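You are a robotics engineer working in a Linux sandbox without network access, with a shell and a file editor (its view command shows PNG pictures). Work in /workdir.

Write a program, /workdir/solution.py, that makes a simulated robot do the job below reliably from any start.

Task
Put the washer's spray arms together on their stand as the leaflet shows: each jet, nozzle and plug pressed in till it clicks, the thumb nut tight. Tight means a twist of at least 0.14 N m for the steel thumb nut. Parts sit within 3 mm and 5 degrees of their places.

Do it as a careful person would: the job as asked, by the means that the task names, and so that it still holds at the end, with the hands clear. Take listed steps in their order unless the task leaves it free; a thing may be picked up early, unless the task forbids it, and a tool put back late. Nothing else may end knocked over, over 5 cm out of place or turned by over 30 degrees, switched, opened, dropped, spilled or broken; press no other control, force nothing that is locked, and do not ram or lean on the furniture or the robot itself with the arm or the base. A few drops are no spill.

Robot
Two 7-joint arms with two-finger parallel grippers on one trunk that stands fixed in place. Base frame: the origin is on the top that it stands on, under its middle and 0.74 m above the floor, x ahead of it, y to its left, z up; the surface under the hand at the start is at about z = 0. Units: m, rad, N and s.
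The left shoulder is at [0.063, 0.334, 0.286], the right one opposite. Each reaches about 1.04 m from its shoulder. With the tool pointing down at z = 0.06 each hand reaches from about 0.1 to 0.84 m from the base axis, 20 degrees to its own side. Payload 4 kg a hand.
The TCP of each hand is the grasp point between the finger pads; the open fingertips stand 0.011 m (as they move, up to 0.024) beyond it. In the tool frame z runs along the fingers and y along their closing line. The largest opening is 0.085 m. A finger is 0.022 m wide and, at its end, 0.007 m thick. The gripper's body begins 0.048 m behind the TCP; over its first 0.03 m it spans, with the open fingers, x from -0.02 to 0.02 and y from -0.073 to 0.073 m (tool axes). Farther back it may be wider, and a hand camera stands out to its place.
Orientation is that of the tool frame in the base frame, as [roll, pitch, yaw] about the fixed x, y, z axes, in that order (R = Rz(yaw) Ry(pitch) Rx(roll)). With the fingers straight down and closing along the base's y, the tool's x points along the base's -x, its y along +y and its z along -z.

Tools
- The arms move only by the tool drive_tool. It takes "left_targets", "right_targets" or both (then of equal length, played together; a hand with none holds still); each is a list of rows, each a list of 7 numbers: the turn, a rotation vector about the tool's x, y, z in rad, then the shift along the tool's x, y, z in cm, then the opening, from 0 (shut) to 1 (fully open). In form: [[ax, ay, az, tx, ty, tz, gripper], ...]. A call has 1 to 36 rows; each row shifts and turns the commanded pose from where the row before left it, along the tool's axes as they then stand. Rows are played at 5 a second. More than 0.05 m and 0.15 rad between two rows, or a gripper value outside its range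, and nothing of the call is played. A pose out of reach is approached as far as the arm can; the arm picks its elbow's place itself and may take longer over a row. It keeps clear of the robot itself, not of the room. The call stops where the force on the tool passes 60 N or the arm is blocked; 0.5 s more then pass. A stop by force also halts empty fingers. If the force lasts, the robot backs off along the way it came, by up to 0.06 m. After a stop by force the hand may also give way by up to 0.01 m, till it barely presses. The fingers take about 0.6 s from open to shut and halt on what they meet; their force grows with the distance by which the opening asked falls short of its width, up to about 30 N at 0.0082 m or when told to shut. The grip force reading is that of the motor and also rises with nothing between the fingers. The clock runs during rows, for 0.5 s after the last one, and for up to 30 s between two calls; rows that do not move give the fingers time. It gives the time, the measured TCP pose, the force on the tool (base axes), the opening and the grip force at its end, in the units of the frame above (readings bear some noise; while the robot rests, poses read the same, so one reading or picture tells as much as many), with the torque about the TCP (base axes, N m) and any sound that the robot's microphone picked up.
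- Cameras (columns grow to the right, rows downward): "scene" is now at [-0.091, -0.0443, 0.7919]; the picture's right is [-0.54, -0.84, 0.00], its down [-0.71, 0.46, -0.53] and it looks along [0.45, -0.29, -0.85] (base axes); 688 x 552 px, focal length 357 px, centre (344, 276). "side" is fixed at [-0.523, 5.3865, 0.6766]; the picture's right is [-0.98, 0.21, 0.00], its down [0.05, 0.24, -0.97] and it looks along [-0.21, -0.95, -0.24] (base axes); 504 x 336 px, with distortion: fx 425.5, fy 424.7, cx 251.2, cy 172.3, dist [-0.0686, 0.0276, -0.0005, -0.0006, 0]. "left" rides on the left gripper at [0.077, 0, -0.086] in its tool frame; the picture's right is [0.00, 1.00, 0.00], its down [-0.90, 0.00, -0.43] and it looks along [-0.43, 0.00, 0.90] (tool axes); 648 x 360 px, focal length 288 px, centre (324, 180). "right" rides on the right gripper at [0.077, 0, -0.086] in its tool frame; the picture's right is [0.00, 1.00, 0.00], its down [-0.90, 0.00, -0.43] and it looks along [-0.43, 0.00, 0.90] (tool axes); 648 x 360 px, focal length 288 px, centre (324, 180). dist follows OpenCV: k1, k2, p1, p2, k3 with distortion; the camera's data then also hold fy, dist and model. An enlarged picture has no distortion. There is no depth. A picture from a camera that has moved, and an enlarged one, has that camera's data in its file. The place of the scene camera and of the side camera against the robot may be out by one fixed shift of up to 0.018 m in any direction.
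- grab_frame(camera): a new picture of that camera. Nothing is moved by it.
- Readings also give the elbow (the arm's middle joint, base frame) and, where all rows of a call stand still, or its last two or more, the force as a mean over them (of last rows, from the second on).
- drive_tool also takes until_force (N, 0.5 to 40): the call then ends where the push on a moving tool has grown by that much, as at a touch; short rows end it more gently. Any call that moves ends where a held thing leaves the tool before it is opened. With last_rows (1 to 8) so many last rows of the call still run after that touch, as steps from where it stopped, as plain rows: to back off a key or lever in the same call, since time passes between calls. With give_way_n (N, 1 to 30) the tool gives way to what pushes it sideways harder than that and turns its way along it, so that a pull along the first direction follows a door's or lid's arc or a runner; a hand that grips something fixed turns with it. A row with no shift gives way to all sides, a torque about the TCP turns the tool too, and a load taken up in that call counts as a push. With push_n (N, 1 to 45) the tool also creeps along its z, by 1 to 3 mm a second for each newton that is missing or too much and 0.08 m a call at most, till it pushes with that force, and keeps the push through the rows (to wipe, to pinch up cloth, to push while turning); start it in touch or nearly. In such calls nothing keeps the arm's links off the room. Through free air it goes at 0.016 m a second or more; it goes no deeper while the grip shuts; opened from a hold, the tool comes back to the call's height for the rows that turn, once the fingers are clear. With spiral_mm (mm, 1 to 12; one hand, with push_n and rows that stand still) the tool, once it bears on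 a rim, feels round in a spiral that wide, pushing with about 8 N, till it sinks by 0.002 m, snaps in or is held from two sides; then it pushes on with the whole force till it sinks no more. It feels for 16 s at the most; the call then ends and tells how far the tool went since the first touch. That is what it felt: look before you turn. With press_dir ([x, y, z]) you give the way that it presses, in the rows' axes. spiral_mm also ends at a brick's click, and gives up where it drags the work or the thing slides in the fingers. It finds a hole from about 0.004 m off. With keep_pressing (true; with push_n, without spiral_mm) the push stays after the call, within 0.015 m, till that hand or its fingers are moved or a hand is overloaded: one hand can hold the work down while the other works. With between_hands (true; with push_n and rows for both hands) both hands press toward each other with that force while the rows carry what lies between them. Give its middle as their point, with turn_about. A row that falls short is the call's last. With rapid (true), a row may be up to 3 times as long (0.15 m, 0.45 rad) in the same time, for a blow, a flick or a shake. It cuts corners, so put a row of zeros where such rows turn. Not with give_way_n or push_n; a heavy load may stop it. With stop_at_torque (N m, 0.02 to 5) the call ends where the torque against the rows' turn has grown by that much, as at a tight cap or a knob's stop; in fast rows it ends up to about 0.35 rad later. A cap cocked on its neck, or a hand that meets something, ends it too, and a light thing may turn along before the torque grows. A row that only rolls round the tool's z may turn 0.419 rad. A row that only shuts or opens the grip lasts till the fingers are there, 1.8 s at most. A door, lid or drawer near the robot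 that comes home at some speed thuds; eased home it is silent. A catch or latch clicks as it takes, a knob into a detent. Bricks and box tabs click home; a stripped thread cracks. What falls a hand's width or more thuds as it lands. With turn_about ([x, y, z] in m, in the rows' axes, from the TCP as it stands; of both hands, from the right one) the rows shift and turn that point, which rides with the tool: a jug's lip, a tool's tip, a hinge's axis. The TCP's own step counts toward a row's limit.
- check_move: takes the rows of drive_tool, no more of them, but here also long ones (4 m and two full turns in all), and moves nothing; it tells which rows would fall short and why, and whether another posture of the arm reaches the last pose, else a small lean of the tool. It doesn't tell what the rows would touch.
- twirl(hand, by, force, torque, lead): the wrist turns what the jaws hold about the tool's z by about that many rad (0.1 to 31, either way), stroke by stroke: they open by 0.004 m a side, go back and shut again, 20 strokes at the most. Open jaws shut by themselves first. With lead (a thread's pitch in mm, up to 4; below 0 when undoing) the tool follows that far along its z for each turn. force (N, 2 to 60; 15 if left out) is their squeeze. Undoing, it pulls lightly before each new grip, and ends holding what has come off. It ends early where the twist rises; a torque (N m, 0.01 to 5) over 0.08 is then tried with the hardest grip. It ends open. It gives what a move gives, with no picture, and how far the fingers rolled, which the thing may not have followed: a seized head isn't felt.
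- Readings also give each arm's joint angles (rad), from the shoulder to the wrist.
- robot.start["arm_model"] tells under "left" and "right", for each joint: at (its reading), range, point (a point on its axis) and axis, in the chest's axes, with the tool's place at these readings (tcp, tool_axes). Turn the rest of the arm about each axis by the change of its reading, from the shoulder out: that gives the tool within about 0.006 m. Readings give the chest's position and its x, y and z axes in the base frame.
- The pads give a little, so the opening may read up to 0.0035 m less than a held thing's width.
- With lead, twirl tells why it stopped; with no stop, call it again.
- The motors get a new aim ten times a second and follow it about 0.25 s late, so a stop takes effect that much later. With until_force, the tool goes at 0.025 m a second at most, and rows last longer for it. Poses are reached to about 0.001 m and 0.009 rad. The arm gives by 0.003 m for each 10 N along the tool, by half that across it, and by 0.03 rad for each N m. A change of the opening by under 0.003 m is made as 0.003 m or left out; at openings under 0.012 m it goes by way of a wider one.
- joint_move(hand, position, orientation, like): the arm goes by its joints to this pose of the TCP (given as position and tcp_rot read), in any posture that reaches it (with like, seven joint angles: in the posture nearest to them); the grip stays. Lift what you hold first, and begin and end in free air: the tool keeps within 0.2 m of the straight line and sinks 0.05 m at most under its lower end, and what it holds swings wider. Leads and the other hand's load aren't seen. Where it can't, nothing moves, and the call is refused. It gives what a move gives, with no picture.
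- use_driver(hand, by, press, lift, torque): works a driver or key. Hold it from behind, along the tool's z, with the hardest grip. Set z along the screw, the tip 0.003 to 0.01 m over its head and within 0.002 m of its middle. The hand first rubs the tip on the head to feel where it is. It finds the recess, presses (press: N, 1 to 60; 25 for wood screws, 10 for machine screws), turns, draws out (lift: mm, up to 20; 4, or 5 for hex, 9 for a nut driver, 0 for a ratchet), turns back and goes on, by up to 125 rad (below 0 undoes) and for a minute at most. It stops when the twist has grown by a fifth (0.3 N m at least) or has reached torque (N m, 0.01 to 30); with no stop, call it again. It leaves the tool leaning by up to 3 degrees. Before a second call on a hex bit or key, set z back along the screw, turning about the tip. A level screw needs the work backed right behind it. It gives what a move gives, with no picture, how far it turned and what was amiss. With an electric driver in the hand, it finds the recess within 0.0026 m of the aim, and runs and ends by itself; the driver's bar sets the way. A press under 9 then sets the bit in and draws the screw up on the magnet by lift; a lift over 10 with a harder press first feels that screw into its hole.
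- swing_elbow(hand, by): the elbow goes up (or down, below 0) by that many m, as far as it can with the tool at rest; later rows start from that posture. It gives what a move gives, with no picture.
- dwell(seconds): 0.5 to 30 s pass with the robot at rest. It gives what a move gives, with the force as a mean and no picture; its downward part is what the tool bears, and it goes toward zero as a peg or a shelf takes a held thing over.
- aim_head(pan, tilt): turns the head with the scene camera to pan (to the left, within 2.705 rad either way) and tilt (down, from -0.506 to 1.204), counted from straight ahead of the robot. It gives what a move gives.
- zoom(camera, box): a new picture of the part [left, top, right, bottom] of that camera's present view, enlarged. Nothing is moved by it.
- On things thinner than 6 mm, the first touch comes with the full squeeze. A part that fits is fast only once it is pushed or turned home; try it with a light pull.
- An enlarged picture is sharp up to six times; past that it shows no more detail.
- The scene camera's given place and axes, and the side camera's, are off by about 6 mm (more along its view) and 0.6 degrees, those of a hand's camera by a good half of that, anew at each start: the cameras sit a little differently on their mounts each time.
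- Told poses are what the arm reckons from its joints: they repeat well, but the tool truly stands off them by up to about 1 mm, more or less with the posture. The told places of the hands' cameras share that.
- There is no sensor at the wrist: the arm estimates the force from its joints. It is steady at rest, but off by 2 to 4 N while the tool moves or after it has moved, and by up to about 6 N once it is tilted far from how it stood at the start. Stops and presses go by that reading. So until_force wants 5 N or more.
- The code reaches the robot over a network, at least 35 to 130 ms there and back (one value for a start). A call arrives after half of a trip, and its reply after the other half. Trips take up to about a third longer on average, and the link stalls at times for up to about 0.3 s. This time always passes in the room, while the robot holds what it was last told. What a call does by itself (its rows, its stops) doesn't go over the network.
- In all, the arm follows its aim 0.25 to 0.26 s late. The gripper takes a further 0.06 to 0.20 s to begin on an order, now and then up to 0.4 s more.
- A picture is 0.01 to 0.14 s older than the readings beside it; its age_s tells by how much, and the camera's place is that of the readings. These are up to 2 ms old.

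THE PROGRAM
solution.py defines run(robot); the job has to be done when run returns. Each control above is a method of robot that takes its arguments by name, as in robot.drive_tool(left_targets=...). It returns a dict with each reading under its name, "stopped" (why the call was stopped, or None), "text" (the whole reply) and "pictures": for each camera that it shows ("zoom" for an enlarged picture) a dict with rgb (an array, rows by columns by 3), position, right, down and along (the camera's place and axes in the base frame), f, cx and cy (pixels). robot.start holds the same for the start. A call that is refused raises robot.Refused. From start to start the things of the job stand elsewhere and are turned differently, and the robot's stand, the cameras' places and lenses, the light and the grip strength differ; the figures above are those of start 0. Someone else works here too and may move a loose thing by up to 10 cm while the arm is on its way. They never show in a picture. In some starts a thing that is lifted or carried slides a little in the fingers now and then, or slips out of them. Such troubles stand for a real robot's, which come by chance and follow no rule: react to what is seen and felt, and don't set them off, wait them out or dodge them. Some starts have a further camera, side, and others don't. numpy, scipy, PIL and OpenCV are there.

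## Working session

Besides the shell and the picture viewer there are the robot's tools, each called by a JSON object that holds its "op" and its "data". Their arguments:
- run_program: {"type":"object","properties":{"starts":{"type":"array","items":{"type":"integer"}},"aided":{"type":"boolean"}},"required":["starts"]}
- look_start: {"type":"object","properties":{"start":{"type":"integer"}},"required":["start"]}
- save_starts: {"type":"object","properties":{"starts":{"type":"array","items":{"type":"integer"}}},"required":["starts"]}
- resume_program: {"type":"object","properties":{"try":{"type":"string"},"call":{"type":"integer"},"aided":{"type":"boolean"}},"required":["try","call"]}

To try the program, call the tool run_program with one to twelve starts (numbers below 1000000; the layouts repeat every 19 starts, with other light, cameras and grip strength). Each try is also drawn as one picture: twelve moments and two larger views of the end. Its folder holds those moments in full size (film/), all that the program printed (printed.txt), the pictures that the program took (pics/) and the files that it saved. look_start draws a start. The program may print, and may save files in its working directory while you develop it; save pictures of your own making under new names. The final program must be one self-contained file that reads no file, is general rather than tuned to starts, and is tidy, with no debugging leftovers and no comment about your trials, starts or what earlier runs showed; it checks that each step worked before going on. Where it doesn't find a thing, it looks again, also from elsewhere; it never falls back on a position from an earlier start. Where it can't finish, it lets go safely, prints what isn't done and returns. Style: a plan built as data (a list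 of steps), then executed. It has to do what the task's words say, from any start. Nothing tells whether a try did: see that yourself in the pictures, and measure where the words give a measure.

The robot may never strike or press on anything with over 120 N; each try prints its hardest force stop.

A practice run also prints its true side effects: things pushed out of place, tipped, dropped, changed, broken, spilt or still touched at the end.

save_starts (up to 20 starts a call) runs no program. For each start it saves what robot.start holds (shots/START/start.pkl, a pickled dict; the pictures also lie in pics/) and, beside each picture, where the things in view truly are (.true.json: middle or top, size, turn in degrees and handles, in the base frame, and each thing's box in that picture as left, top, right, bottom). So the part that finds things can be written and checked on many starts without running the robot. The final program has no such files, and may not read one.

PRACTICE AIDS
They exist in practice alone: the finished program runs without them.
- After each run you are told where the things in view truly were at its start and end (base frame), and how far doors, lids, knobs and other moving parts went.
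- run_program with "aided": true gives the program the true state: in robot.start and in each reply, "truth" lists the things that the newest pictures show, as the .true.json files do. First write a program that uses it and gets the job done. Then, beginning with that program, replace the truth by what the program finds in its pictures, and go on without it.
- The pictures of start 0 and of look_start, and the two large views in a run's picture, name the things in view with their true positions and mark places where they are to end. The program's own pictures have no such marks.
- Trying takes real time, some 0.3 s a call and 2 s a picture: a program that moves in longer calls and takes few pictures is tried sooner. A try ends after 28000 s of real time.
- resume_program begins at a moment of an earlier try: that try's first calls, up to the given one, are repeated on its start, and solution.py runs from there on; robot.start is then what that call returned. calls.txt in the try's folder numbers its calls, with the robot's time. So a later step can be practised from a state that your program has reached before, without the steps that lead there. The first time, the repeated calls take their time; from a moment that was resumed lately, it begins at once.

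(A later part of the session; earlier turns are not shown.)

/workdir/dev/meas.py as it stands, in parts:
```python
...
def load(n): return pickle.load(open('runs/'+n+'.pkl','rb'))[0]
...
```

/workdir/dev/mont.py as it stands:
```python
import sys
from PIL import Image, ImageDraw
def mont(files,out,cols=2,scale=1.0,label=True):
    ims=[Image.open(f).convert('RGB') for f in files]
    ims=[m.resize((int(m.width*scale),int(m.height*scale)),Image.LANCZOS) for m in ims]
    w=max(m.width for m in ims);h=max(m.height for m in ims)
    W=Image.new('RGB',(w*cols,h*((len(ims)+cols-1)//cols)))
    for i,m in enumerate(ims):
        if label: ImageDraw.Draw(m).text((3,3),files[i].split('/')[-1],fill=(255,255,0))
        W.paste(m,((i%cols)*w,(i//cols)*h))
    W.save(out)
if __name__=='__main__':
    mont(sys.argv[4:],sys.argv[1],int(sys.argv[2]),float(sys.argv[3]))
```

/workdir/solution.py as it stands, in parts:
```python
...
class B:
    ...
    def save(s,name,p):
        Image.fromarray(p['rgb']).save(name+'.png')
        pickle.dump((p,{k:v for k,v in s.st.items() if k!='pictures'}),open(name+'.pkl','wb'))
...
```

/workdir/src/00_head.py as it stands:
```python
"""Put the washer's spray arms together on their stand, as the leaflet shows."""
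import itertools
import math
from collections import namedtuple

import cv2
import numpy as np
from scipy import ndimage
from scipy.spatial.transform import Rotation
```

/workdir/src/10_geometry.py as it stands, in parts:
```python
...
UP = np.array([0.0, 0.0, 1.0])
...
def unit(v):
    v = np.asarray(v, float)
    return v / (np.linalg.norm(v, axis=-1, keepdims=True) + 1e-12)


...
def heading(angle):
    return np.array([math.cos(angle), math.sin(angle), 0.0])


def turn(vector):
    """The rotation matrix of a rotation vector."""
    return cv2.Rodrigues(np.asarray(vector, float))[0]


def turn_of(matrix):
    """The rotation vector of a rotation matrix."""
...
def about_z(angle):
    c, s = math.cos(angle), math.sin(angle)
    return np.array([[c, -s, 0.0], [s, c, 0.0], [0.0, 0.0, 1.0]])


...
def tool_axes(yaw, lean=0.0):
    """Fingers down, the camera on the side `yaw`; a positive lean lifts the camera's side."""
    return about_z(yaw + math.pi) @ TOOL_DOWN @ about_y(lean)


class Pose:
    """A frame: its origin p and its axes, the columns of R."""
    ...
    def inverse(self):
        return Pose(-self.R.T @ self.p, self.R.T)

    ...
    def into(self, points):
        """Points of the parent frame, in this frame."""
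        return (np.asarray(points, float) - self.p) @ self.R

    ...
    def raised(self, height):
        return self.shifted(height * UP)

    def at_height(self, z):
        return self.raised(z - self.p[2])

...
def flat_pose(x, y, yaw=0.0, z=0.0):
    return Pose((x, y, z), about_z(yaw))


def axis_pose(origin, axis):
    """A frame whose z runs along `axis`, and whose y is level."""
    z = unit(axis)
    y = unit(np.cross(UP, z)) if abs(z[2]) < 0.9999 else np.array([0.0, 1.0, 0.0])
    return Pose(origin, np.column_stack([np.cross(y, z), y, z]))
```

```bash
cd /workdir; cat > dev/base1.py <<'E'
import time,pickle
from PIL import Image
np.set_printoptions(precision=1, suppress=True, linewidth=160)
def tip(w): return math.sqrt(.05715**2-(w/2-.005)**2)-.0326
class H:
    def __init__(s,robot,h,g=1.):
        s.r=robot;s.h=h;s.st=dict(robot.start);s.g=g;s.cmd=s.meas()
    def meas(s): return Pose(s.st[s.h+'_position'],Rotation.from_euler('xyz',s.st[s.h+'_tcp_rot']).as_matrix())
    def rep(s,tag,r):
        s.st.update(r);h=s.h
        extra=[l for l in r['text'].split('\n') if not any(l.startswith(k) for k in('clock','left','right_','chest','head','right joints'))]
        print(tag,r['clock'],s.meas().p*1000,'F',r[h+'_force'],'T',r[h+'_torque'],'w',r[h+'_gripper_width'],r[h+'_finger_force'],extra); return r
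    def go(s,*Ts,g=None,step=.045,tag='go',**k):
        if g is not None: s.g=g
        rows=[]
        for T in Ts:
            a=s.cmd;w=turn_of(a.R.T@T.R);d=T.p-a.p;n=int(max(1,np.ceil(np.linalg.norm(d)/step),np.ceil(np.linalg.norm(w)/.14)))
            for i in range(n): rows.append([float(x) for x in(*(w/n),*((a.R@turn(w*i/n)).T@d/n*100),s.g)])
            s.cmd=T
        for i in range(0,len(rows),36): r=s.rep(tag,s.r.drive_tool(**{s.h+'_targets':rows[i:i+36]},**k))
        if r['stopped'] or 'push_n' in k: s.cmd=Pose(s.meas().p,s.cmd.R)
        return r
    def grip(s,w): return s.go(s.cmd,g=w/.085,tag='grip')
    def pic(s,name,box=[243,150,405,240]):
        p=s.r.zoom(camera=s.h,box=box)['pictures']['zoom'];Image.fromarray(p['rgb']).save(name+'.png');pickle.dump((p,{k:v for k,v in s.st.items() if k!='pictures'}),open(name+'.pkl','wb'))
    def truth(s,n):
        r=s.r.grab_frame(camera='scene')
        print([(t['centre'],t['yaw'],t['tilt']) for t in r['truth'] if n in t['name']])
def corner_at(X,R,w): return Pose(np.array(X)-R@[-.011,0,tip(w)],R)
E
cat src/00_head.py src/10_geometry.py dev/base1.py > solution.py; cat >> solution.py <<'E'
def run(robot):
    a=H(robot,'right'); l=H(robot,'left'); S=np.array([0.3745,-0.4493,0]); d=math.radians
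    l.go(Pose([.4,.35,.35],l.cmd.R))
    R=tool_axes(d(90),d(35)); G=corner_at([.367,.009,.0015],R,.036)
    a.go(G.at_height(.2),G.raised(.04),g=.05/.085); a.pic('r0'); a.go(G,step=.015); a.grip(0); a.pic('r1')
    P=corner_at(S+[0,0,.021+.0015],R,.036)
    a.go(G.at_height(.16),P.raised(.11)); a.pic('r2')
    r=a.go(P.raised(.085),step=.004,until_force=6)
    if r['stopped']: a.go(a.cmd,push_n=10,spiral_mm=4,press_dir=list(a.cmd.R.T@-UP))
    P=Pose([*a.cmd.p[:2],P.p[2]],R)
    a.go(P.raised(.01),step=.015); a.go(P.raised(-.004),step=.003,until_force=6); a.pic('r3'); a.grip(.046); a.go(a.cmd.raised(.12)); a.truth('ring')
    R=tool_axes(d(12),d(30)); G=corner_at(np.array([.34,-.239,.004])-.003*heading(d(12)),R,.036)
    a.go(G.at_height(.17),G.raised(.04),g=.055/.085); a.pic('w0'); a.go(G,step=.015); a.grip(0); a.pic('w1')
    R=tool_axes(d(90),d(30)); P=corner_at(S+[0,-.003,.031+.004],R,.036)
    a.go(G.at_height(.17),P.raised(.11),P.raised(.1)); a.pic('w2')
    r=a.go(P.raised(.072),step=.004,until_force=6)
    if r['stopped']: a.go(a.cmd,push_n=10,spiral_mm=4,press_dir=list(a.cmd.R.T@-UP))
    P=Pose([*a.cmd.p[:2],P.p[2]],R)
    a.go(P.raised(.02),step=.015); a.go(P.raised(-.004),step=.003,until_force=6); a.pic('w3'); a.grip(.046); a.go(a.cmd.raised(.12)); a.truth('wide')
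    for k,(c,yaw,Y,mode) in enumerate([((.469,-.112),-151,.055,0),((.517,-.112),-55,.09,1),((.511,.023),-102,-.055,2)]):
        ax=heading(d(yaw+180)); sh=np.array([*c,.0085])-.0025*ax
        R=tool_axes(d(yaw),d(50)); G=corner_at(sh+.009*ax-.0073*UP,R,.017)
        J=axis_pose(sh,ax); rel=J.inverse()*G
        a.go(G.at_height(.17),G.raised(.04),g=.03/.085); a.pic(f'j{k}0'); a.go(G,step=.015); a.grip(0); a.pic(f'j{k}1')
        Ri=tool_axes(d(20),d(-40)); Jr=Ri@rel.R.T; P=Pose(S+[0,Y,.051],Jr)*rel
        a.go(G.at_height(.17),P.at_height(.17),P.raised(.02)); a.pic(f'j{k}2')
        r=a.go(P.raised(.003),step=.002,until_force=6); a.pic(f'j{k}3')
        if a.cmd.p[2]-P.p[2]>.007: a.go(a.cmd,push_n=8,spiral_mm=4,press_dir=list(a.cmd.R.T@-UP))
        a.grip(.024); a.pic(f'j{k}4'); a.go(a.cmd.raised(.022)); a.grip(0)
        Q=Pose(S+[0,Y,.051+.015]-Ri@[.011,0,tip(0)],Ri); print('seat z',Q.p*1000)
        a.go(Q.raised(.008)); a.pic(f'j{k}5')
        if mode==0:
            for dz in(4,3,2,1,0,-1,-2,-3,-4,-5): a.go(Q.raised(dz/1000))
        if mode==1: a.go(Q.raised(-.012),step=.002,until_force=25)
        if mode==2: a.go(a.cmd,a.cmd,push_n=25,press_dir=list(a.cmd.R.T@-UP))
        a.go(Q.raised(.02)); a.pic(f'j{k}6'); a.go(Q.at_height(.17)); a.truth('blue')
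E
```

```text
(no output)
```

{"op": "run_program", "data": {"starts": [0], "aided": true}}

```text
start 0: the program ran to its end; ended at 95 s after 98 calls; force stops 0; side effects: none; picture: runs/007_start0/film.png
truly, at the start (base frame, m): bearing ring middle [0.367, 0.009, 0.005], turned -168.0 degrees; wide wash arm middle [0.34, -0.239, 0.012], turned 12.0 degrees; spacer sleeve middle [0.504, -0.488, 0.011], turned 62.0 degrees; narrow rinse arm middle [0.13, -0.498, 0.008], turned 141.0 degrees; brass bush middle [0.397, -0.88, 0.004], turned -20.0 degrees; steel thumb nut middle [0.605, -0.815, 0.008], turned 159.0 degrees; red rinse nozzle middle [0.3, -0.622, 0.007], turned -102.0 degrees; red rinse nozzle middle [0.419, -0.417, 0.013], turned 101.0 degrees; red rinse nozzle middle [0.364, -0.627, 0.007], turned -66.0 degrees; red rinse nozzle middle [0.202, -0.824, 0.007], turned 100.0 degrees; blue wash jet middle [0.469, -0.112, 0.009], turned -151.0 degrees; blue wash jet middle [0.355, -0.381, 0.015], turned -18.0 degrees; blue wash jet middle [0.511, 0.023, 0.009], turned -102.0 degrees; blue wash jet middle [0.517, -0.112, 0.009], turned -55.0 degrees; orange wash jet middle [0.158, -0.127, 0.009], turned -36.0 degrees; orange wash jet middle [0.202, -0.346, 0.009], turned 114.0 degrees
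truly, at the end (base frame, m): bearing ring middle [0.367, 0.009, 0.005], turned -168.0 degrees; wide wash arm middle [0.34, -0.239, 0.012], turned 12.0 degrees; spacer sleeve middle [0.504, -0.488, 0.011], turned 62.0 degrees; narrow rinse arm middle [0.13, -0.498, 0.008], turned 141.0 degrees; brass bush middle [0.397, -0.88, 0.004], turned -20.0 degrees; steel thumb nut middle [0.605, -0.815, 0.008], turned 159.0 degrees; red rinse nozzle middle [0.3, -0.622, 0.007], turned -102.0 degrees; red rinse nozzle middle [0.419, -0.417, 0.013], turned 101.0 degrees; red rinse nozzle middle [0.202, -0.824, 0.007], turned 100.0 degrees; blue wash jet middle [0.469, -0.112, 0.009], turned -151.0 degrees; blue wash jet middle [0.355, -0.381, 0.015], turned -18.0 degrees; blue wash jet middle [0.511, 0.023, 0.009], turned -102.0 degrees; blue wash jet middle [0.517, -0.112, 0.009], turned -55.0 degrees; orange wash jet middle [0.158, -0.127, 0.009], turned -36.0 degrees; orange wash jet middle [0.202, -0.346, 0.009], turned 114.0 degrees; black end plug middle [0.575, -0.102, 0.009], turned 74.0 degrees
2.3 [ 407.3 -203.9  284.1] F [-1.9, 0.4, 0.7] T [-0.14, -0.42, -0.22] w 0.0 23.9 []
go 75.2 [ 394.4 -191.8  275.2] F [-1.1, 0.2, 0.4] T [-0.14, -0.31, -0.08] w 0.0 24.1 []
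go 76.1 [ 415.1 -211.4  289.8] F [-2.8, -1.5, -0.8] T [0.33, -0.43, -0.16] w 0.0 23.9 []
go 77.2 [ 421.1 -217.3  293.6] F [-2.3, -0.5, -0.5] T [0.1, -0.38, -0.06] w 0.0 23.8 ['right hand out of reach, approached as far as the arm can: row 1 (row 1: joint 6, 7 at its end (1 is at the shoulder); short by 0.02 m and 0.0 rad)']
[([0.469, -0.112, 0.009], -151.0, 90), ([0.355, -0.381, 0.015], -18.0, 90), ([0.511, 0.023, 0.009], -102.0, 90), ([0.517, -0.112, 0.009], -55.0, 90)]
go 78.7 [ 420.1 -219.1  293.6] F [-2.5, -1.4, -0.4] T [0.19, -0.22, -0.11] w 0.0299 0.0 ['right hand out of reach, approached as far as the arm can: row 1 (row 1: joint 6, 7 at its end (1 is at the shoulder); short by 0.022 m and 0.122 rad)']
go 80.2 [ 434.9 -229.3  257.4] F [-2.4, 0.3, 0.1] T [-0.07, -0.39, -0.12] w 0.0299 0.0 []
grip 81.5 [ 434.8 -229.2  257.7] F [-2.4, 0.4, 0.2] T [-0.1, -0.39, -0.12] w 0.0 24.3 []
go 83.0 [ 415.4 -218.1  299.4] F [-0.5, 0.6, -0.7] T [-0.12, -0.19, -0.05] w 0.0 24.3 ['right hand out of reach, approached as far as the arm can: row 2 (row 2: joint 6, 7 at its end (1 is at the shoulder); short by 0.025 m and 0.0 rad)']
go 85.7 [ 405.  -208.   291.6] F [-0.7, -0.1, 0.6] T [0.0, -0.17, -0.23] w 0.0 24.0 []
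grip 87.3 [ 404.8 -208.3  291.5] F [-1.2, -0.6, -0.2] T [0.08, -0.2, -0.22] w 0.024 0.1 []
go 88.5 [ 418.3 -221.8  301. ] F [-2.9, 0.9, 0.2] T [-0.14, -0.52, -0.14] w 0.024 0.1 []
grip 90.5 [ 418.4 -221.6  301.8] F [-2.6, 1.0, 0.5] T [-0.11, -0.44, -0.11] w 0.0 24.4 []
seat z [ 381.3 -501.8   91.7]
go 91.3 [ 424.4 -225.9  294.8] F [-0.5, -1.3, -0.1] T [0.05, -0.14, -0.02] w 0.0 24.2 []
go 92.7 [ 417.2 -218.5  289.9] F [-0.3, 0.8, -0.5] T [-0.09, -0.09, -0.02] w 0.0 24.4 []
go 93.5 [ 424.  -199.1  275.5] F [-1.2, 0.5, -0.8] T [-0.08, -0.08, -0.06] w 0.0 23.8 ['right hand out of reach, approached as far as the arm can: row 1 (row 1: joint 6, 7 at its end (1 is at the shoulder); short by 0.018 m and 0.0 rad)']
go 94.7 [ 430.  -206.9  279.8] F [-2.0, 0.1, -1.0] T [0.0, -0.26, -0.15] w 0.0 24.2 ['right hand out of reach, approached as far as the arm can: row 1 (row 1: joint 6, 7 at its end (1 is at the shoulder); short by 0.019 m and 0.0 rad)']
[([0.469, -0.112, 0.009], -151.0, 90), ([0.355, -0.381, 0.015], -18.0, 90), ([0.511, 0.023, 0.009], -102.0, 90), ([0.517, -0.112, 0.009], -55.0, 90)]
```

```bash
cd /workdir; cut -c1-330 runs/007_start0/printed.txt; cd runs/007_start0; python3 ../../dev/mont.py ../../pics/m.png 4 0.7 r?.png w?.png j0[0-6].png j1[2346].png j2[2346].png
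```

```text
go 3.9 [399.4 349.9 351.2] F [-0.4, -1.2, 0.4] T [0.22, -0.13, -0.09] w 0.0851 0.0 []
go 7.0 [ 372.  -187.7  240.7] F [-0.6, -0.5, -0.1] T [-0.09, -0.2, -0.17] w 0.0499 0.1 ['right hand out of reach, approached as far as the arm can: row 9 (row 9: joint 6, 7 at its end (1 is at the shoulder); short by 0.027 m and 0.087 rad)']
go 8.5 [ 380.1 -193.   202.4] F [-1.3, -0.7, -0.2] T [0.09, -0.34, -0.09] w 0.0499 0.1 []
grip 9.8 [ 380.2 -193.1  202.4] F [-1.4, -0.6, -0.2] T [0.09, -0.35, -0.09] w 0.0 23.5 []
go 11.2 [ 370.  -188.8  245. ] F [-1.5, -1.3, 0.1] T [0.01, -0.32, -0.12] w 0.0 24.1 ['right hand out of reach, approached as far as the arm can: row 2 (row 2: joint 6, 7 at its end (1 is at the shoulder); short by 0.045 m and 0.0 rad)']
go 13.5 [ 375.4 -191.1  220.8] F [-2.0, -0.7, 0.8] T [-0.12, -0.28, -0.2] w 0.0 24.3 []
go 15.2 [ 390.7 -199.3  147.5] F [-2.2, 1.3, 1.2] T [-0.13, -0.37, -0.1] w 0.0 24.1 []
go 16.8 [ 394.2 -200.9  134.3] F [-2.0, 0.2, 0.6] T [-0.15, -0.33, -0.19] w 0.0 24.1 []
grip 18.5 [ 394.4 -200.8  134.7] F [-1.9, 0.3, 0.4] T [-0.13, -0.32, -0.18] w 0.0455 0.0 []
go 19.9 [ 367.7 -188.8  249.5] F [-2.0, 0.0, -1.0] T [-0.05, -0.17, -0.11] w 0.0455 0.0 []
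[([0.367, 0.009, 0.005], -168.0, 0)]
go 21.4 [ 367.8 -188.9  249.8] F [-2.5, -0.8, -0.7] T [-0.05, -0.24, -0.13] w 0.0557 0.1 ['right hand out of reach, approached as far as the arm can: row 1 (row 1: joint 6, 7 at its end (1 is at the shoulder); short by 0.022 m and 0.14 rad)']
go 23.1 [ 374.5 -191.1  210.3] F [-0.7, -0.5, 1.8] T [-0.15, -0.31, -0.06] w 0.0557 0.0 []
grip 24.7 [ 374.5 -191.   210.4] F [-0.9, -0.6, 1.6] T [-0.14, -0.32, -0.07] w 0.0 24.6 []
go 26.1 [ 365.8 -189.9  255.6] F [-2.1, -0.3, 0.3] T [0.05, -0.35, -0.2] w 0.0 24.0 ['right hand out of reach, approached as far as the arm can: row 2 (row 2: joint 6, 7 at its end (1 is at the shoulder); short by 0.024 m and 0.0 rad)']
go 28.6 [ 370.9 -191.   228.1] F [-1.2, 0.2, 1.2] T [-0.21, -0.31, -0.13] w 0.0 23.7 []
go 30.0 [ 379.9 -193.   176. ] F [-1.1, 0.0, 1.5] T [0.04, -0.16, -0.1] w 0.0 24.5 []
go 32.4 [ 384.2 -193.9  153.3] F [-1.5, -1.0, -0.4] T [-0.01, -0.19, -0.12] w 0.0 23.9 []
grip 34.0 [ 383.8 -193.6  153.3] F [-1.7, -0.9, 0.1] T [-0.02, -0.21, -0.11] w 0.0455 0.0 []
go 35.2 [ 363.9 -191.2  260.1] F [-1.6, 0.3, 0.9] T [-0.1, -0.26, -0.14] w 0.0455 0.1 ['right hand out of reach, approached as far as the arm can: row 3 (row 3: joint 6, 7 at its end (1 is at the shoulder); short by 0.011 m and 0.0 rad)']
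[([0.34, -0.239, 0.012], 12.0, 0)]
go 36.6 [ 351.  -145.   254.5] F [-0.6, -1.2, 0.7] T [-0.01, -0.08, -0.1] w 0.0297 0.0 ['right hand out of reach, approached as far as the arm can: row 3 (row 3: joint 6, 7 at its end (1 is at the shoulder); short by 0.026 m and 0.14 rad)']
go 38.2 [ 366.  -155.8  219.1] F [-1.0, 0.6, 2.8] T [-0.25, -0.38, -0.11] w 0.0297 0.0 []
grip 39.4 [ 366.  -155.8  219.2] F [-0.8, 0.5, 2.8] T [-0.23, -0.36, -0.11] w 0.0 24.2 []
go 40.8 [ 349.1 -145.1  256.8] F [-2.2, 0.5, 0.3] T [-0.01, -0.34, -0.17] w 0.0 24.2 ['right hand out of reach, approached as far as the arm can: row 2 (row 2: joint 6, 7 at its end (1 is at the shoulder); short by 0.029 m and 0.0 rad)']
go 43.6 [ 338.4 -134.9  249.9] F [0.0, 0.4, -0.1] T [-0.22, -0.07, 0.02] w 0.0 24.2 []
grip 45.0 [ 338.4 -134.9  249.8] F [0.1, 0.4, -0.1] T [-0.22, -0.07, 0.02] w 0.024 0.1 []
go 46.2 [ 352.6 -148.4  259.5] F [-1.7, -0.8, 0.5] T [-0.08, -0.26, -0.27] w 0.024 0.0 []
grip 47.2 [ 352.8 -148.2  259.8] F [-1.5, -0.4, 0.5] T [-0.12, -0.2, -0.19] w 0.0 24.3 []
seat z [ 381.3 -391.8   91.7]
go 48.0 [ 357.8 -152.7  252.7] F [-2.1, -0.2, 1.1] T [-0.22, -0.23, -0.08] w 0.0 24.5 []
go 49.2 [ 356.  -150.2  250.8] F [-2.5, -2.8, 1.1] T [0.31, -0.27, -0.28] w 0.0 24.6 []
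go 50.0 [ 354.9 -149.7  250.5] F [-2.9, -2.4, 1.4] T [0.16, -0.41, -0.28] w 0.0 23.5 []
go 50.9 [ 354.2 -149.3  249.6] F [-1.9, -2.2, 1.0] T [0.08, -0.3, -0.23] w 0.0 24.2 []
go 51.7 [ 353.3 -148.5  249.6] F [-2.1, -2.1, 0.6] T [0.08, -0.28, -0.23] w 0.0 23.9 []
go 52.5 [ 353.2 -147.   248.4] F [-0.9, -1.5, 0.5] T [0.13, -0.13, -0.03] w 0.0 24.0 []
go 53.3 [ 353.2 -147.1  248.5] F [-0.8, -1.4, 0.3] T [0.13, -0.12, -0.02] w 0.0 25.0 []
go 54.2 [ 352.1 -146.6  247.4] F [-0.4, -1.2, 1.6] T [0.0, -0.2, -0.03] w 0.0 24.5 []
go 55.0 [ 351.1 -146.1  247.5] F [-0.4, -1.6, 1.7] T [0.05, -0.22, -0.07] w 0.0 24.4 []
go 55.8 [ 350.6 -145.5  247.4] F [-1.3, -1.8, 1.3] T [0.15, -0.31, -0.17] w 0.0 24.1 []
go 56.7 [ 349.6 -145.   246.4] F [-0.1, -1.0, 0.8] T [0.08, -0.14, -0.02] w 0.0 24.5 []
go 57.5 [ 366.1 -160.1  257.5] F [-1.6, -2.0, -0.1] T [0.22, -0.14, -0.29] w 0.0 24.6 []
go 59.1 [ 402.6 -197.   282.9] F [-2.2, -0.7, -0.1] T [0.03, -0.4, -0.16] w 0.0 23.9 []
[([0.469, -0.112, 0.009], -151.0, 90), ([0.355, -0.381, 0.015], -18.0, 90), ([0.511, 0.023, 0.009], -102.0, 90), ([0.517, -0.112, 0.009], -55.0, 90)]
go 60.6 [ 402.5 -196.8  282.9] F [-2.2, -0.7, -0.1] T [0.03, -0.4, -0.17] w 0.0299 0.1 ['right hand out of reach, approached as far as the arm can: row 1 (row 1: joint 6, 7 at its end (1 is at the shoulder); short by 0.022 m and 0.14 rad)']
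go 62.4 [ 418.5 -207.4  247.5] F [-1.0, -0.8, 1.4] T [-0.15, -0.15, 0.06] w 0.0299 0.0 []
grip 63.4 [ 417.8 -207.2  247. ] F [-1.3, -0.2, 1.1] T [-0.17, -0.17, 0.07] w 0.0 24.7 []
go 64.7 [ 398.7 -196.1  288.4] F [-1.2, -0.8, -1.1] T [0.13, -0.21, -0.13] w 0.0 23.4 ['right hand out of reach, approached as far as the arm can: row 2 (row 2: joint 6, 7 at its end (1 is at the shoulder); short by 0.025 m and 0.0 rad)']
go 67.5 [ 388.2 -186.   280.9] F [-0.8, -0.4, -0.2] T [0.02, -0.13, -0.06] w 0.0 24.4 []
grip 69.1 [ 388.3 -186.   281. ] F [-1.1, -0.3, 0.0] T [0.0, -0.16, -0.07] w 0.024 0.2 []
go 70.4 [ 401.7 -199.5  291. ] F [-1.8, -0.2, -2.0] T [0.12, -0.3, -0.31] w 0.024 0.1 []
grip 71.5 [ 402.2 -199.9  290.9] F [-2.0, -0.5, -0.6] T [0.1, -0.42, -0.33] w 0.0 24.3 []
seat z [ 381.3 -356.8   91.7]
go 72.3 [ 407.3 -203.9  284.1] F [-1.9, 0.4, 0.7] T [-0.14, -0.42, -0.22] w 0.0 23.9 []
go 75.2 [ 394.4 -191.8  275.2] F [-1.1, 0.2, 0.4] T [-0.14, -0.31, -0.08] w 0.0 24.1 []
go 76.1 [ 415.1 -211.4  289.8] F [-2.8, -1.5, -0.8] T [0.33, -0.43, -0.16] w 0.0 23.9 []
go 77.2 [ 421.1 -217.3  293.6] F [-2.3, -0.5, -0.5] T [0.1, -0.38, -0.06] w 0.0 23.8 ['right hand out of reach, approached as far as the arm can: row 1 (row 1: joint 6, 7 at its end (1 is at the shoulder); short by 0.02 m and 0.0 rad)']
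[([0.469, -0.112, 0.009], -151.0, 90), ([0.355, -0.381, 0.015], -18.0, 90), ([0.511, 0.023, 0.009], -102.0, 90), ([0.517, -0.112, 0.009], -55.0, 90)]
go 78.7 [ 420.1 -219.1  293.6] F [-2.5, -1.4, -0.4] T [0.19, -0.22, -0.11] w 0.0299 0.0 ['right hand out of reach, approached as far as the arm can: row 1 (row 1: joint 6, 7 at its end (1 is at the shoulder); short by 0.022 m and 0.122 rad)']
go 80.2 [ 434.9 -229.3  257.4] F [-2.4, 0.3, 0.1] T [-0.07, -0.39, -0.12] w 0.0299 0.0 []
grip 81.5 [ 434.8 -229.2  257.7] F [-2.4, 0.4, 0.2] T [-0.1, -0.39, -0.12] w 0.0 24.3 []
go 83.0 [ 415.4 -218.1  299.4] F [-0.5, 0.6, -0.7] T [-0.12, -0.19, -0.05] w 0.0 24.3 ['right hand out of reach, approached as far as the arm can: row 2 (row 2: joint 6, 7 at its end (1 is at the shoulder); short by 0.025 m and 0.0 rad)']
go 85.7 [ 405.  -208.   291.6] F [-0.7, -0.1, 0.6] T [0.0, -0.17, -0.23] w 0.0 24.0 []
grip 87.3 [ 404.8 -208.3  291.5] F [-1.2, -0.6, -0.2] T [0.08, -0.2, -0.22] w 0.024 0.1 []
go 88.5 [ 418.3 -221.8  301. ] F [-2.9, 0.9, 0.2] T [-0.14, -0.52, -0.14] w 0.024 0.1 []
grip 90.5 [ 418.4 -221.6  301.8] F [-2.6, 1.0, 0.5] T [-0.11, -0.44, -0.11] w 0.0 24.4 []
seat z [ 381.3 -501.8   91.7]
go 91.3 [ 424.4 -225.9  294.8] F [-0.5, -1.3, -0.1] T [0.05, -0.14, -0.02] w 0.0 24.2 []
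go 92.7 [ 417.2 -218.5  289.9] F [-0.3, 0.8, -0.5] T [-0.09, -0.09, -0.02] w 0.0 24.4 []
go 93.5 [ 424.  -199.1  275.5] F [-1.2, 0.5, -0.8] T [-0.08, -0.08, -0.06] w 0.0 23.8 ['right hand out of reach, approached as far as the arm can: row 1 (row 1: joint 6, 7 at its end (1 is at the shoulder); short by 0.018 m and 0.0 rad)']
go 94.7 [ 430.  -206.9  279.8] F [-2.0, 0.1, -1.0] T [0.0, -0.26, -0.15] w 0.0 24.2 ['right hand out of reach, approached as far as the arm can: row 1 (row 1: joint 6, 7 at its end (1 is at the shoulder); short by 0.019 m and 0.0 rad)']
[([0.469, -0.112, 0.009], -151.0, 90), ([0.355, -0.381, 0.015], -18.0, 90), ([0.511, 0.023, 0.009], -102.0, 90), ([0.517, -0.112, 0.009], -55.0, 90)]
```

View /workdir/pics/m.png

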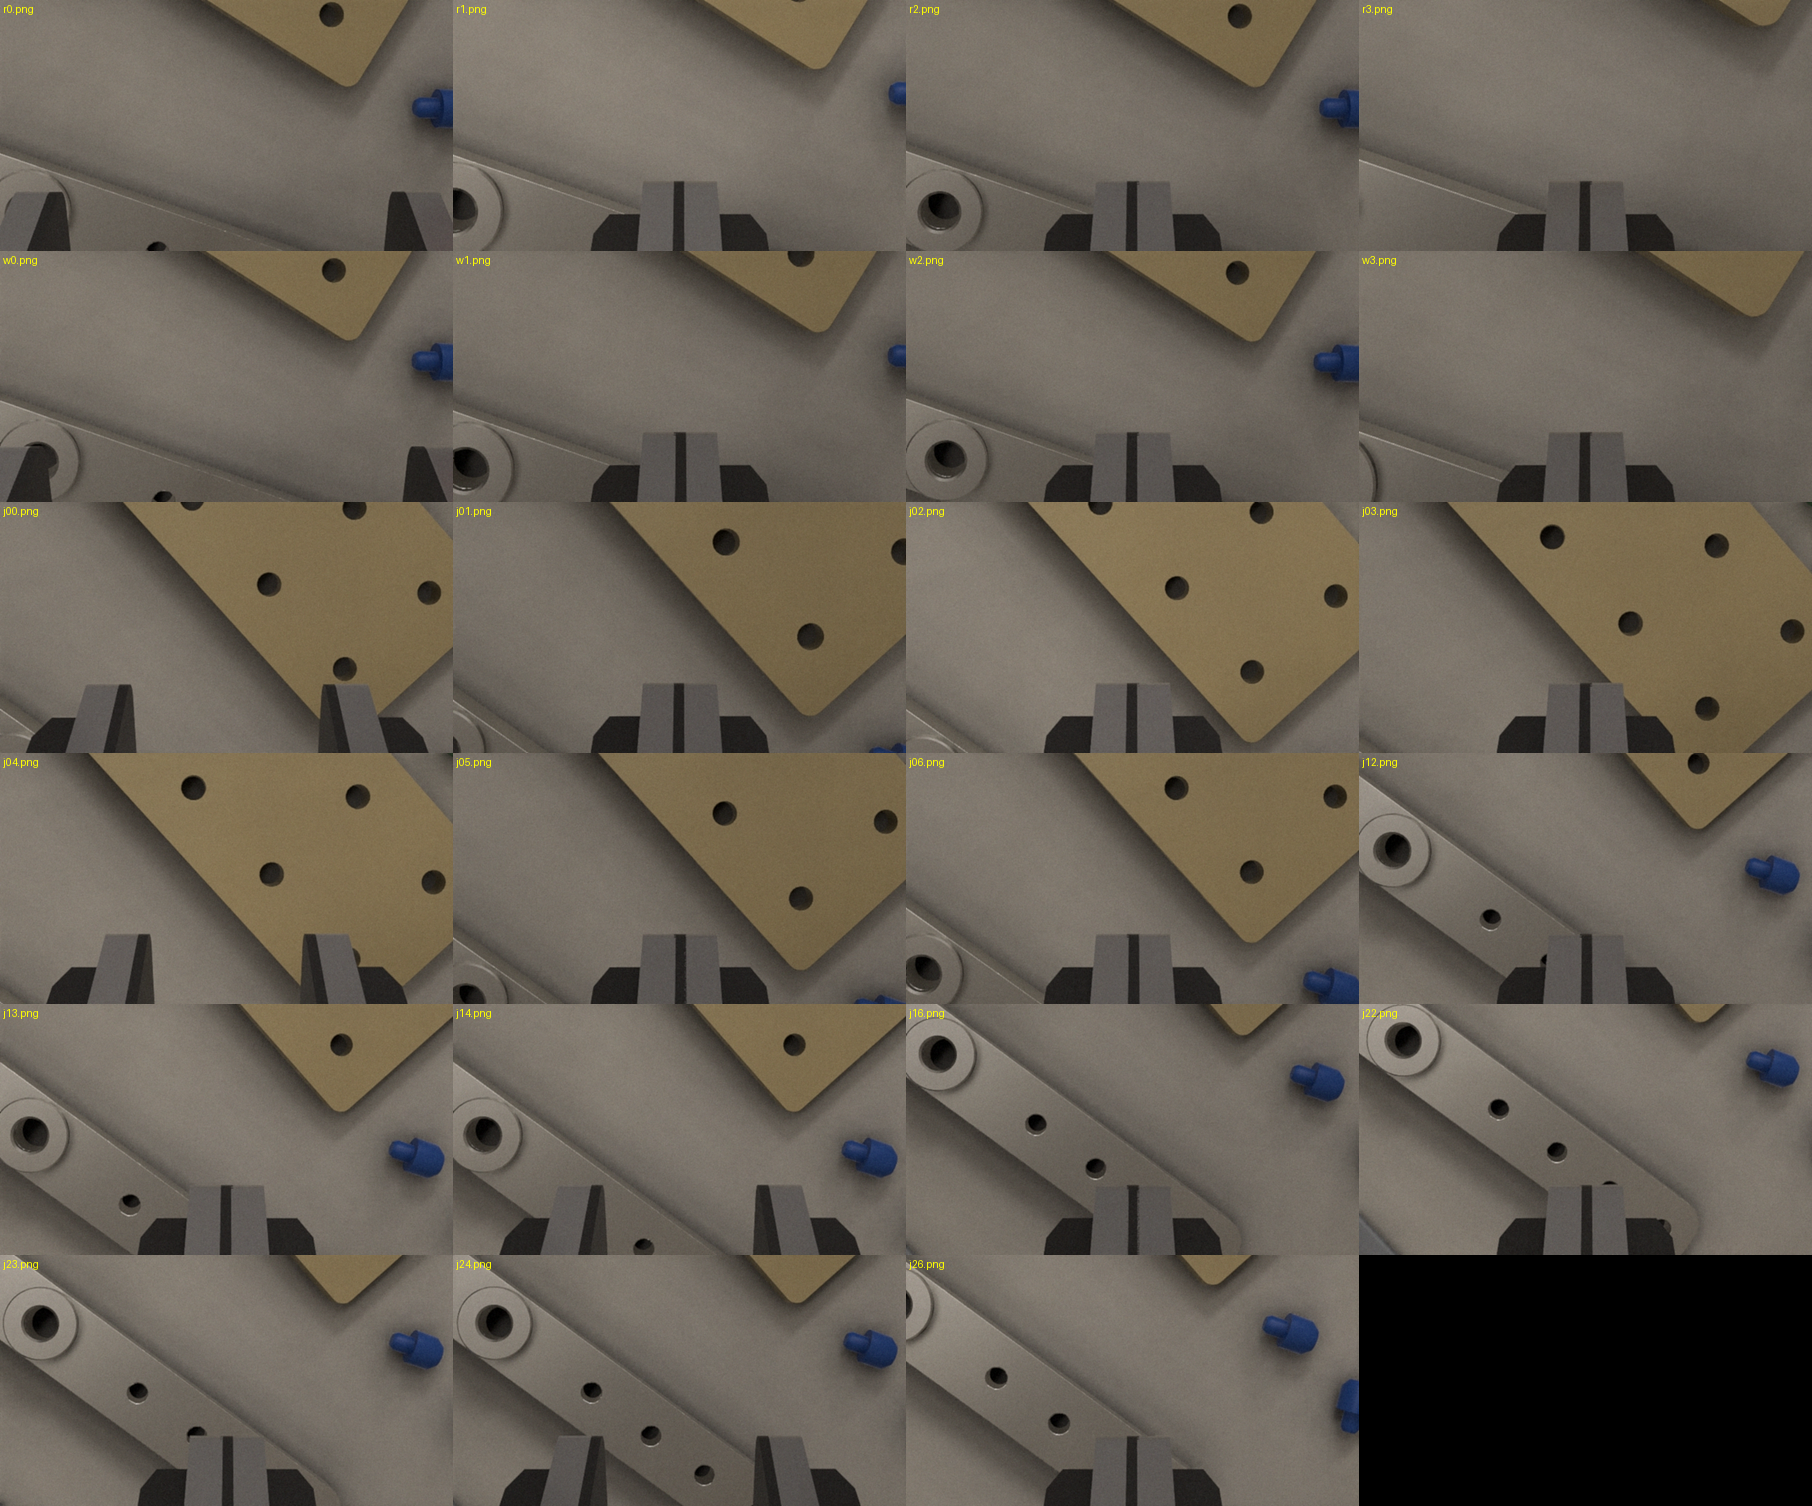

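```bash
cd /workdir; cat > src/20_view.py <<'E'
# ---------------------------------------------------------------- pictures

CAMERA_MOUNT = Pose((0.077, 0.0, -0.086), np.column_stack(
    [(0.0, 1.0, 0.0), unit((-0.903, 0.0, -0.43)), unit((-0.43, 0.0, 0.903))]))


def told_pose(picture):
    """A picture's camera frame as the robot tells it: x right, y down, z along the view."""
    u, _, vt = np.linalg.svd(np.column_stack([picture["right"], picture["down"], picture["along"]]))
    return Pose(picture["position"], u @ vt)


class View:
    """A picture and the camera that took it; for a hand camera also the tool's pose and opening."""

    def __init__(self, picture, eye, tool=None, opening=None):
        self.rgb = np.asarray(picture["rgb"])[..., :3].astype(np.float32)
        self.height, self.width = self.rgb.shape[:2]
        self.f = float(picture["f"])
        self.centre = np.array([picture["cx"], picture["cy"]], float) - 0.5
        self.eye, self.tool, self.opening = eye, tool, opening
        self.log = np.log(cv2.GaussianBlur(self.rgb, (0, 0), 0.7) + 6.0)

    def pixels(self, points):
        local = self.eye.into(points)
        return self.centre + self.f * local[..., :2] / np.maximum(local[..., 2:], 1e-3)

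    def rays(self, pixels):
        flat = (np.asarray(pixels, float) - self.centre) / self.f
        return np.concatenate([flat, np.ones_like(flat[..., :1])], -1) @ self.eye.R.T

    def on_plane(self, pixels, z):
        rays = self.rays(pixels)
        return self.eye.p + rays * (z - self.eye.p[2]) / np.minimum(rays[..., 2:], -1e-3)

    def holds(self, pixels, border=1.0):
        u, v = pixels[..., 0], pixels[..., 1]
        return (u >= border) & (u <= self.width - 1 - border) & (v >= border) & (v <= self.height - 1 - border)

    def pixel_size(self, point):
        """The length in the room that one pixel spans at that point."""
        return float(self.eye.into(point)[2]) / self.f

    def sample(self, image, pixels):
        """The values of an image of this view at pixels given as rows by columns by 2."""
        pixels = np.clip(pixels, -1e4, 1e4).astype(np.float32)
        return cv2.remap(image, pixels[..., 0], pixels[..., 1], cv2.INTER_LINEAR, borderMode=cv2.BORDER_REPLICATE)


class Chart:
    """A level grid of square cells; rows run along x, columns along y."""

    def __init__(self, low, high, cell):
        self.low, self.cell = np.array(low[:2], float), cell
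        self.shape = tuple(np.maximum(np.ceil((np.array(high[:2]) - self.low) / cell), 1).astype(int))

    def points(self, z):
        return self.place(np.stack(np.indices(self.shape), -1), z)

    def place(self, cells, z):
        xy = self.low + self.cell * np.asarray(cells, float)
        return np.concatenate([xy, np.full_like(xy[..., :1], z)], -1)


def shades(log_rgb):
    """Brightness, red against blue, and green against both, of colours given as logarithms."""
    red, green, blue = np.moveaxis(log_rgb, -1, 0)
    return (red + green + blue) / 3, red - blue, green - (red + blue) / 2
E
cat > dev/env.py <<'E'
import glob,pickle,json,time,sys
from PIL import Image
for _f in sorted(glob.glob('/workdir/src/*.py')): exec(compile(open(_f).read(),_f,'exec'))
np.set_printoptions(precision=3,suppress=True,linewidth=170)
def start(s): return pickle.load(open(f'/workdir/shots/{s}/start.pkl','rb'))
def sheet(ims,cols,out='/workdir/pics/m.png'):
    h=max(i.shape[0] for i in ims);w=max(i.shape[1] for i in ims);W=np.zeros((h*((len(ims)+cols-1)//cols),w*cols,3),np.uint8)
    for k,i in enumerate(ims):
        if i.ndim==2:i=np.dstack([i]*3)
        W[k//cols*h:k//cols*h+i.shape[0],k%cols*w:k%cols*w+i.shape[1]]=np.clip(i,0,255)
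    Image.fromarray(W).save(out)
E
cat > dev/t1.py <<'E'
exec(open('/workdir/dev/env.py').read())
ims=[]
for s in range(19):
    p=start(s)['pictures']['scene'];v=View(p,told_pose(p));ch=Chart((.1,-.8),(.7,.5),.004)
    px=v.pixels(ch.points(.006));L=v.sample(v.log,px);L-=np.median(L.reshape(-1,3),0);b,w,g=shades(L)
    plate=np.clip((-w-0.06)/0.1,0,1)*(b<0.05)*(b>-1.0)*(w>-0.6)
    best=[]
    for yaw in np.radians(np.arange(-90,90,3)):
        k=np.stack(np.indices((91,91)),-1)*.004-.18;k=np.abs(k@about_z(yaw)[:2,:2]);d=np.maximum(k[...,0]-.105,k[...,1]-.135)
        K=(d<0)/np.sum(d<0)-((d>0.004)&(d<.03))/np.sum((d>0.004)&(d<.03))
        S=cv2.filter2D(plate.astype(np.float32),-1,K.astype(np.float32),borderType=cv2.BORDER_CONSTANT);i=np.unravel_index(S.argmax(),S.shape);best.append((S[i],np.degrees(yaw),*ch.place(i,0)[:2]))
    sc,yaw,x,y=max(best);print(s,np.array(max(best)))
    S=flat_pose(x,y,np.radians(yaw));c2=Chart((-.55,-.75),(.6,.8),.0035)
    im=v.sample(v.rgb,v.pixels(S.out(c2.points(0))))[::-1,::-1].copy();im*=150/np.median(im)
    im[(np.arange(im.shape[0])-int(.6/.0035))%29==0,::3]=(255,0,0);im[::3,(np.arange(im.shape[1])-int(.8/.0035))%29==0]=(255,0,0)
    ims.append(im)
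sheet([ims[i] for i in (0,2,4,6,8,9,10,11,12,15,16,18)],4)
E
python3 dev/t1.py
```

```text
0 [ 0.483  0.     0.392 -0.464]
1 [ 0.456  0.     0.388 -0.156]
2 [ 0.572  0.     0.372 -0.144]
3 [ 0.495  0.     0.368 -0.252]
4 [ 0.349  0.     0.284 -0.052]
5 [ 0.475  0.     0.372 -0.148]
6 [ 0.449  0.     0.364 -0.452]
7 [ 0.491  0.     0.348 -0.1  ]
8 [ 0.479 -3.     0.38  -0.016]
9 [0.47  0.    0.372 0.144]
10 [ 0.543 -3.     0.328 -0.1  ]
11 [0.506 0.    0.372 0.012]
12 [ 0.435  0.     0.312 -0.096]
13 [ 0.536  0.     0.38  -0.26 ]
14 [ 0.485  0.     0.384 -0.344]
15 [ 0.568  0.     0.36  -0.068]
16 [ 0.458  3.     0.372 -0.152]
17 [ 0.417 -3.     0.392 -0.34 ]
18 [ 0.464  0.     0.376 -0.056]
```

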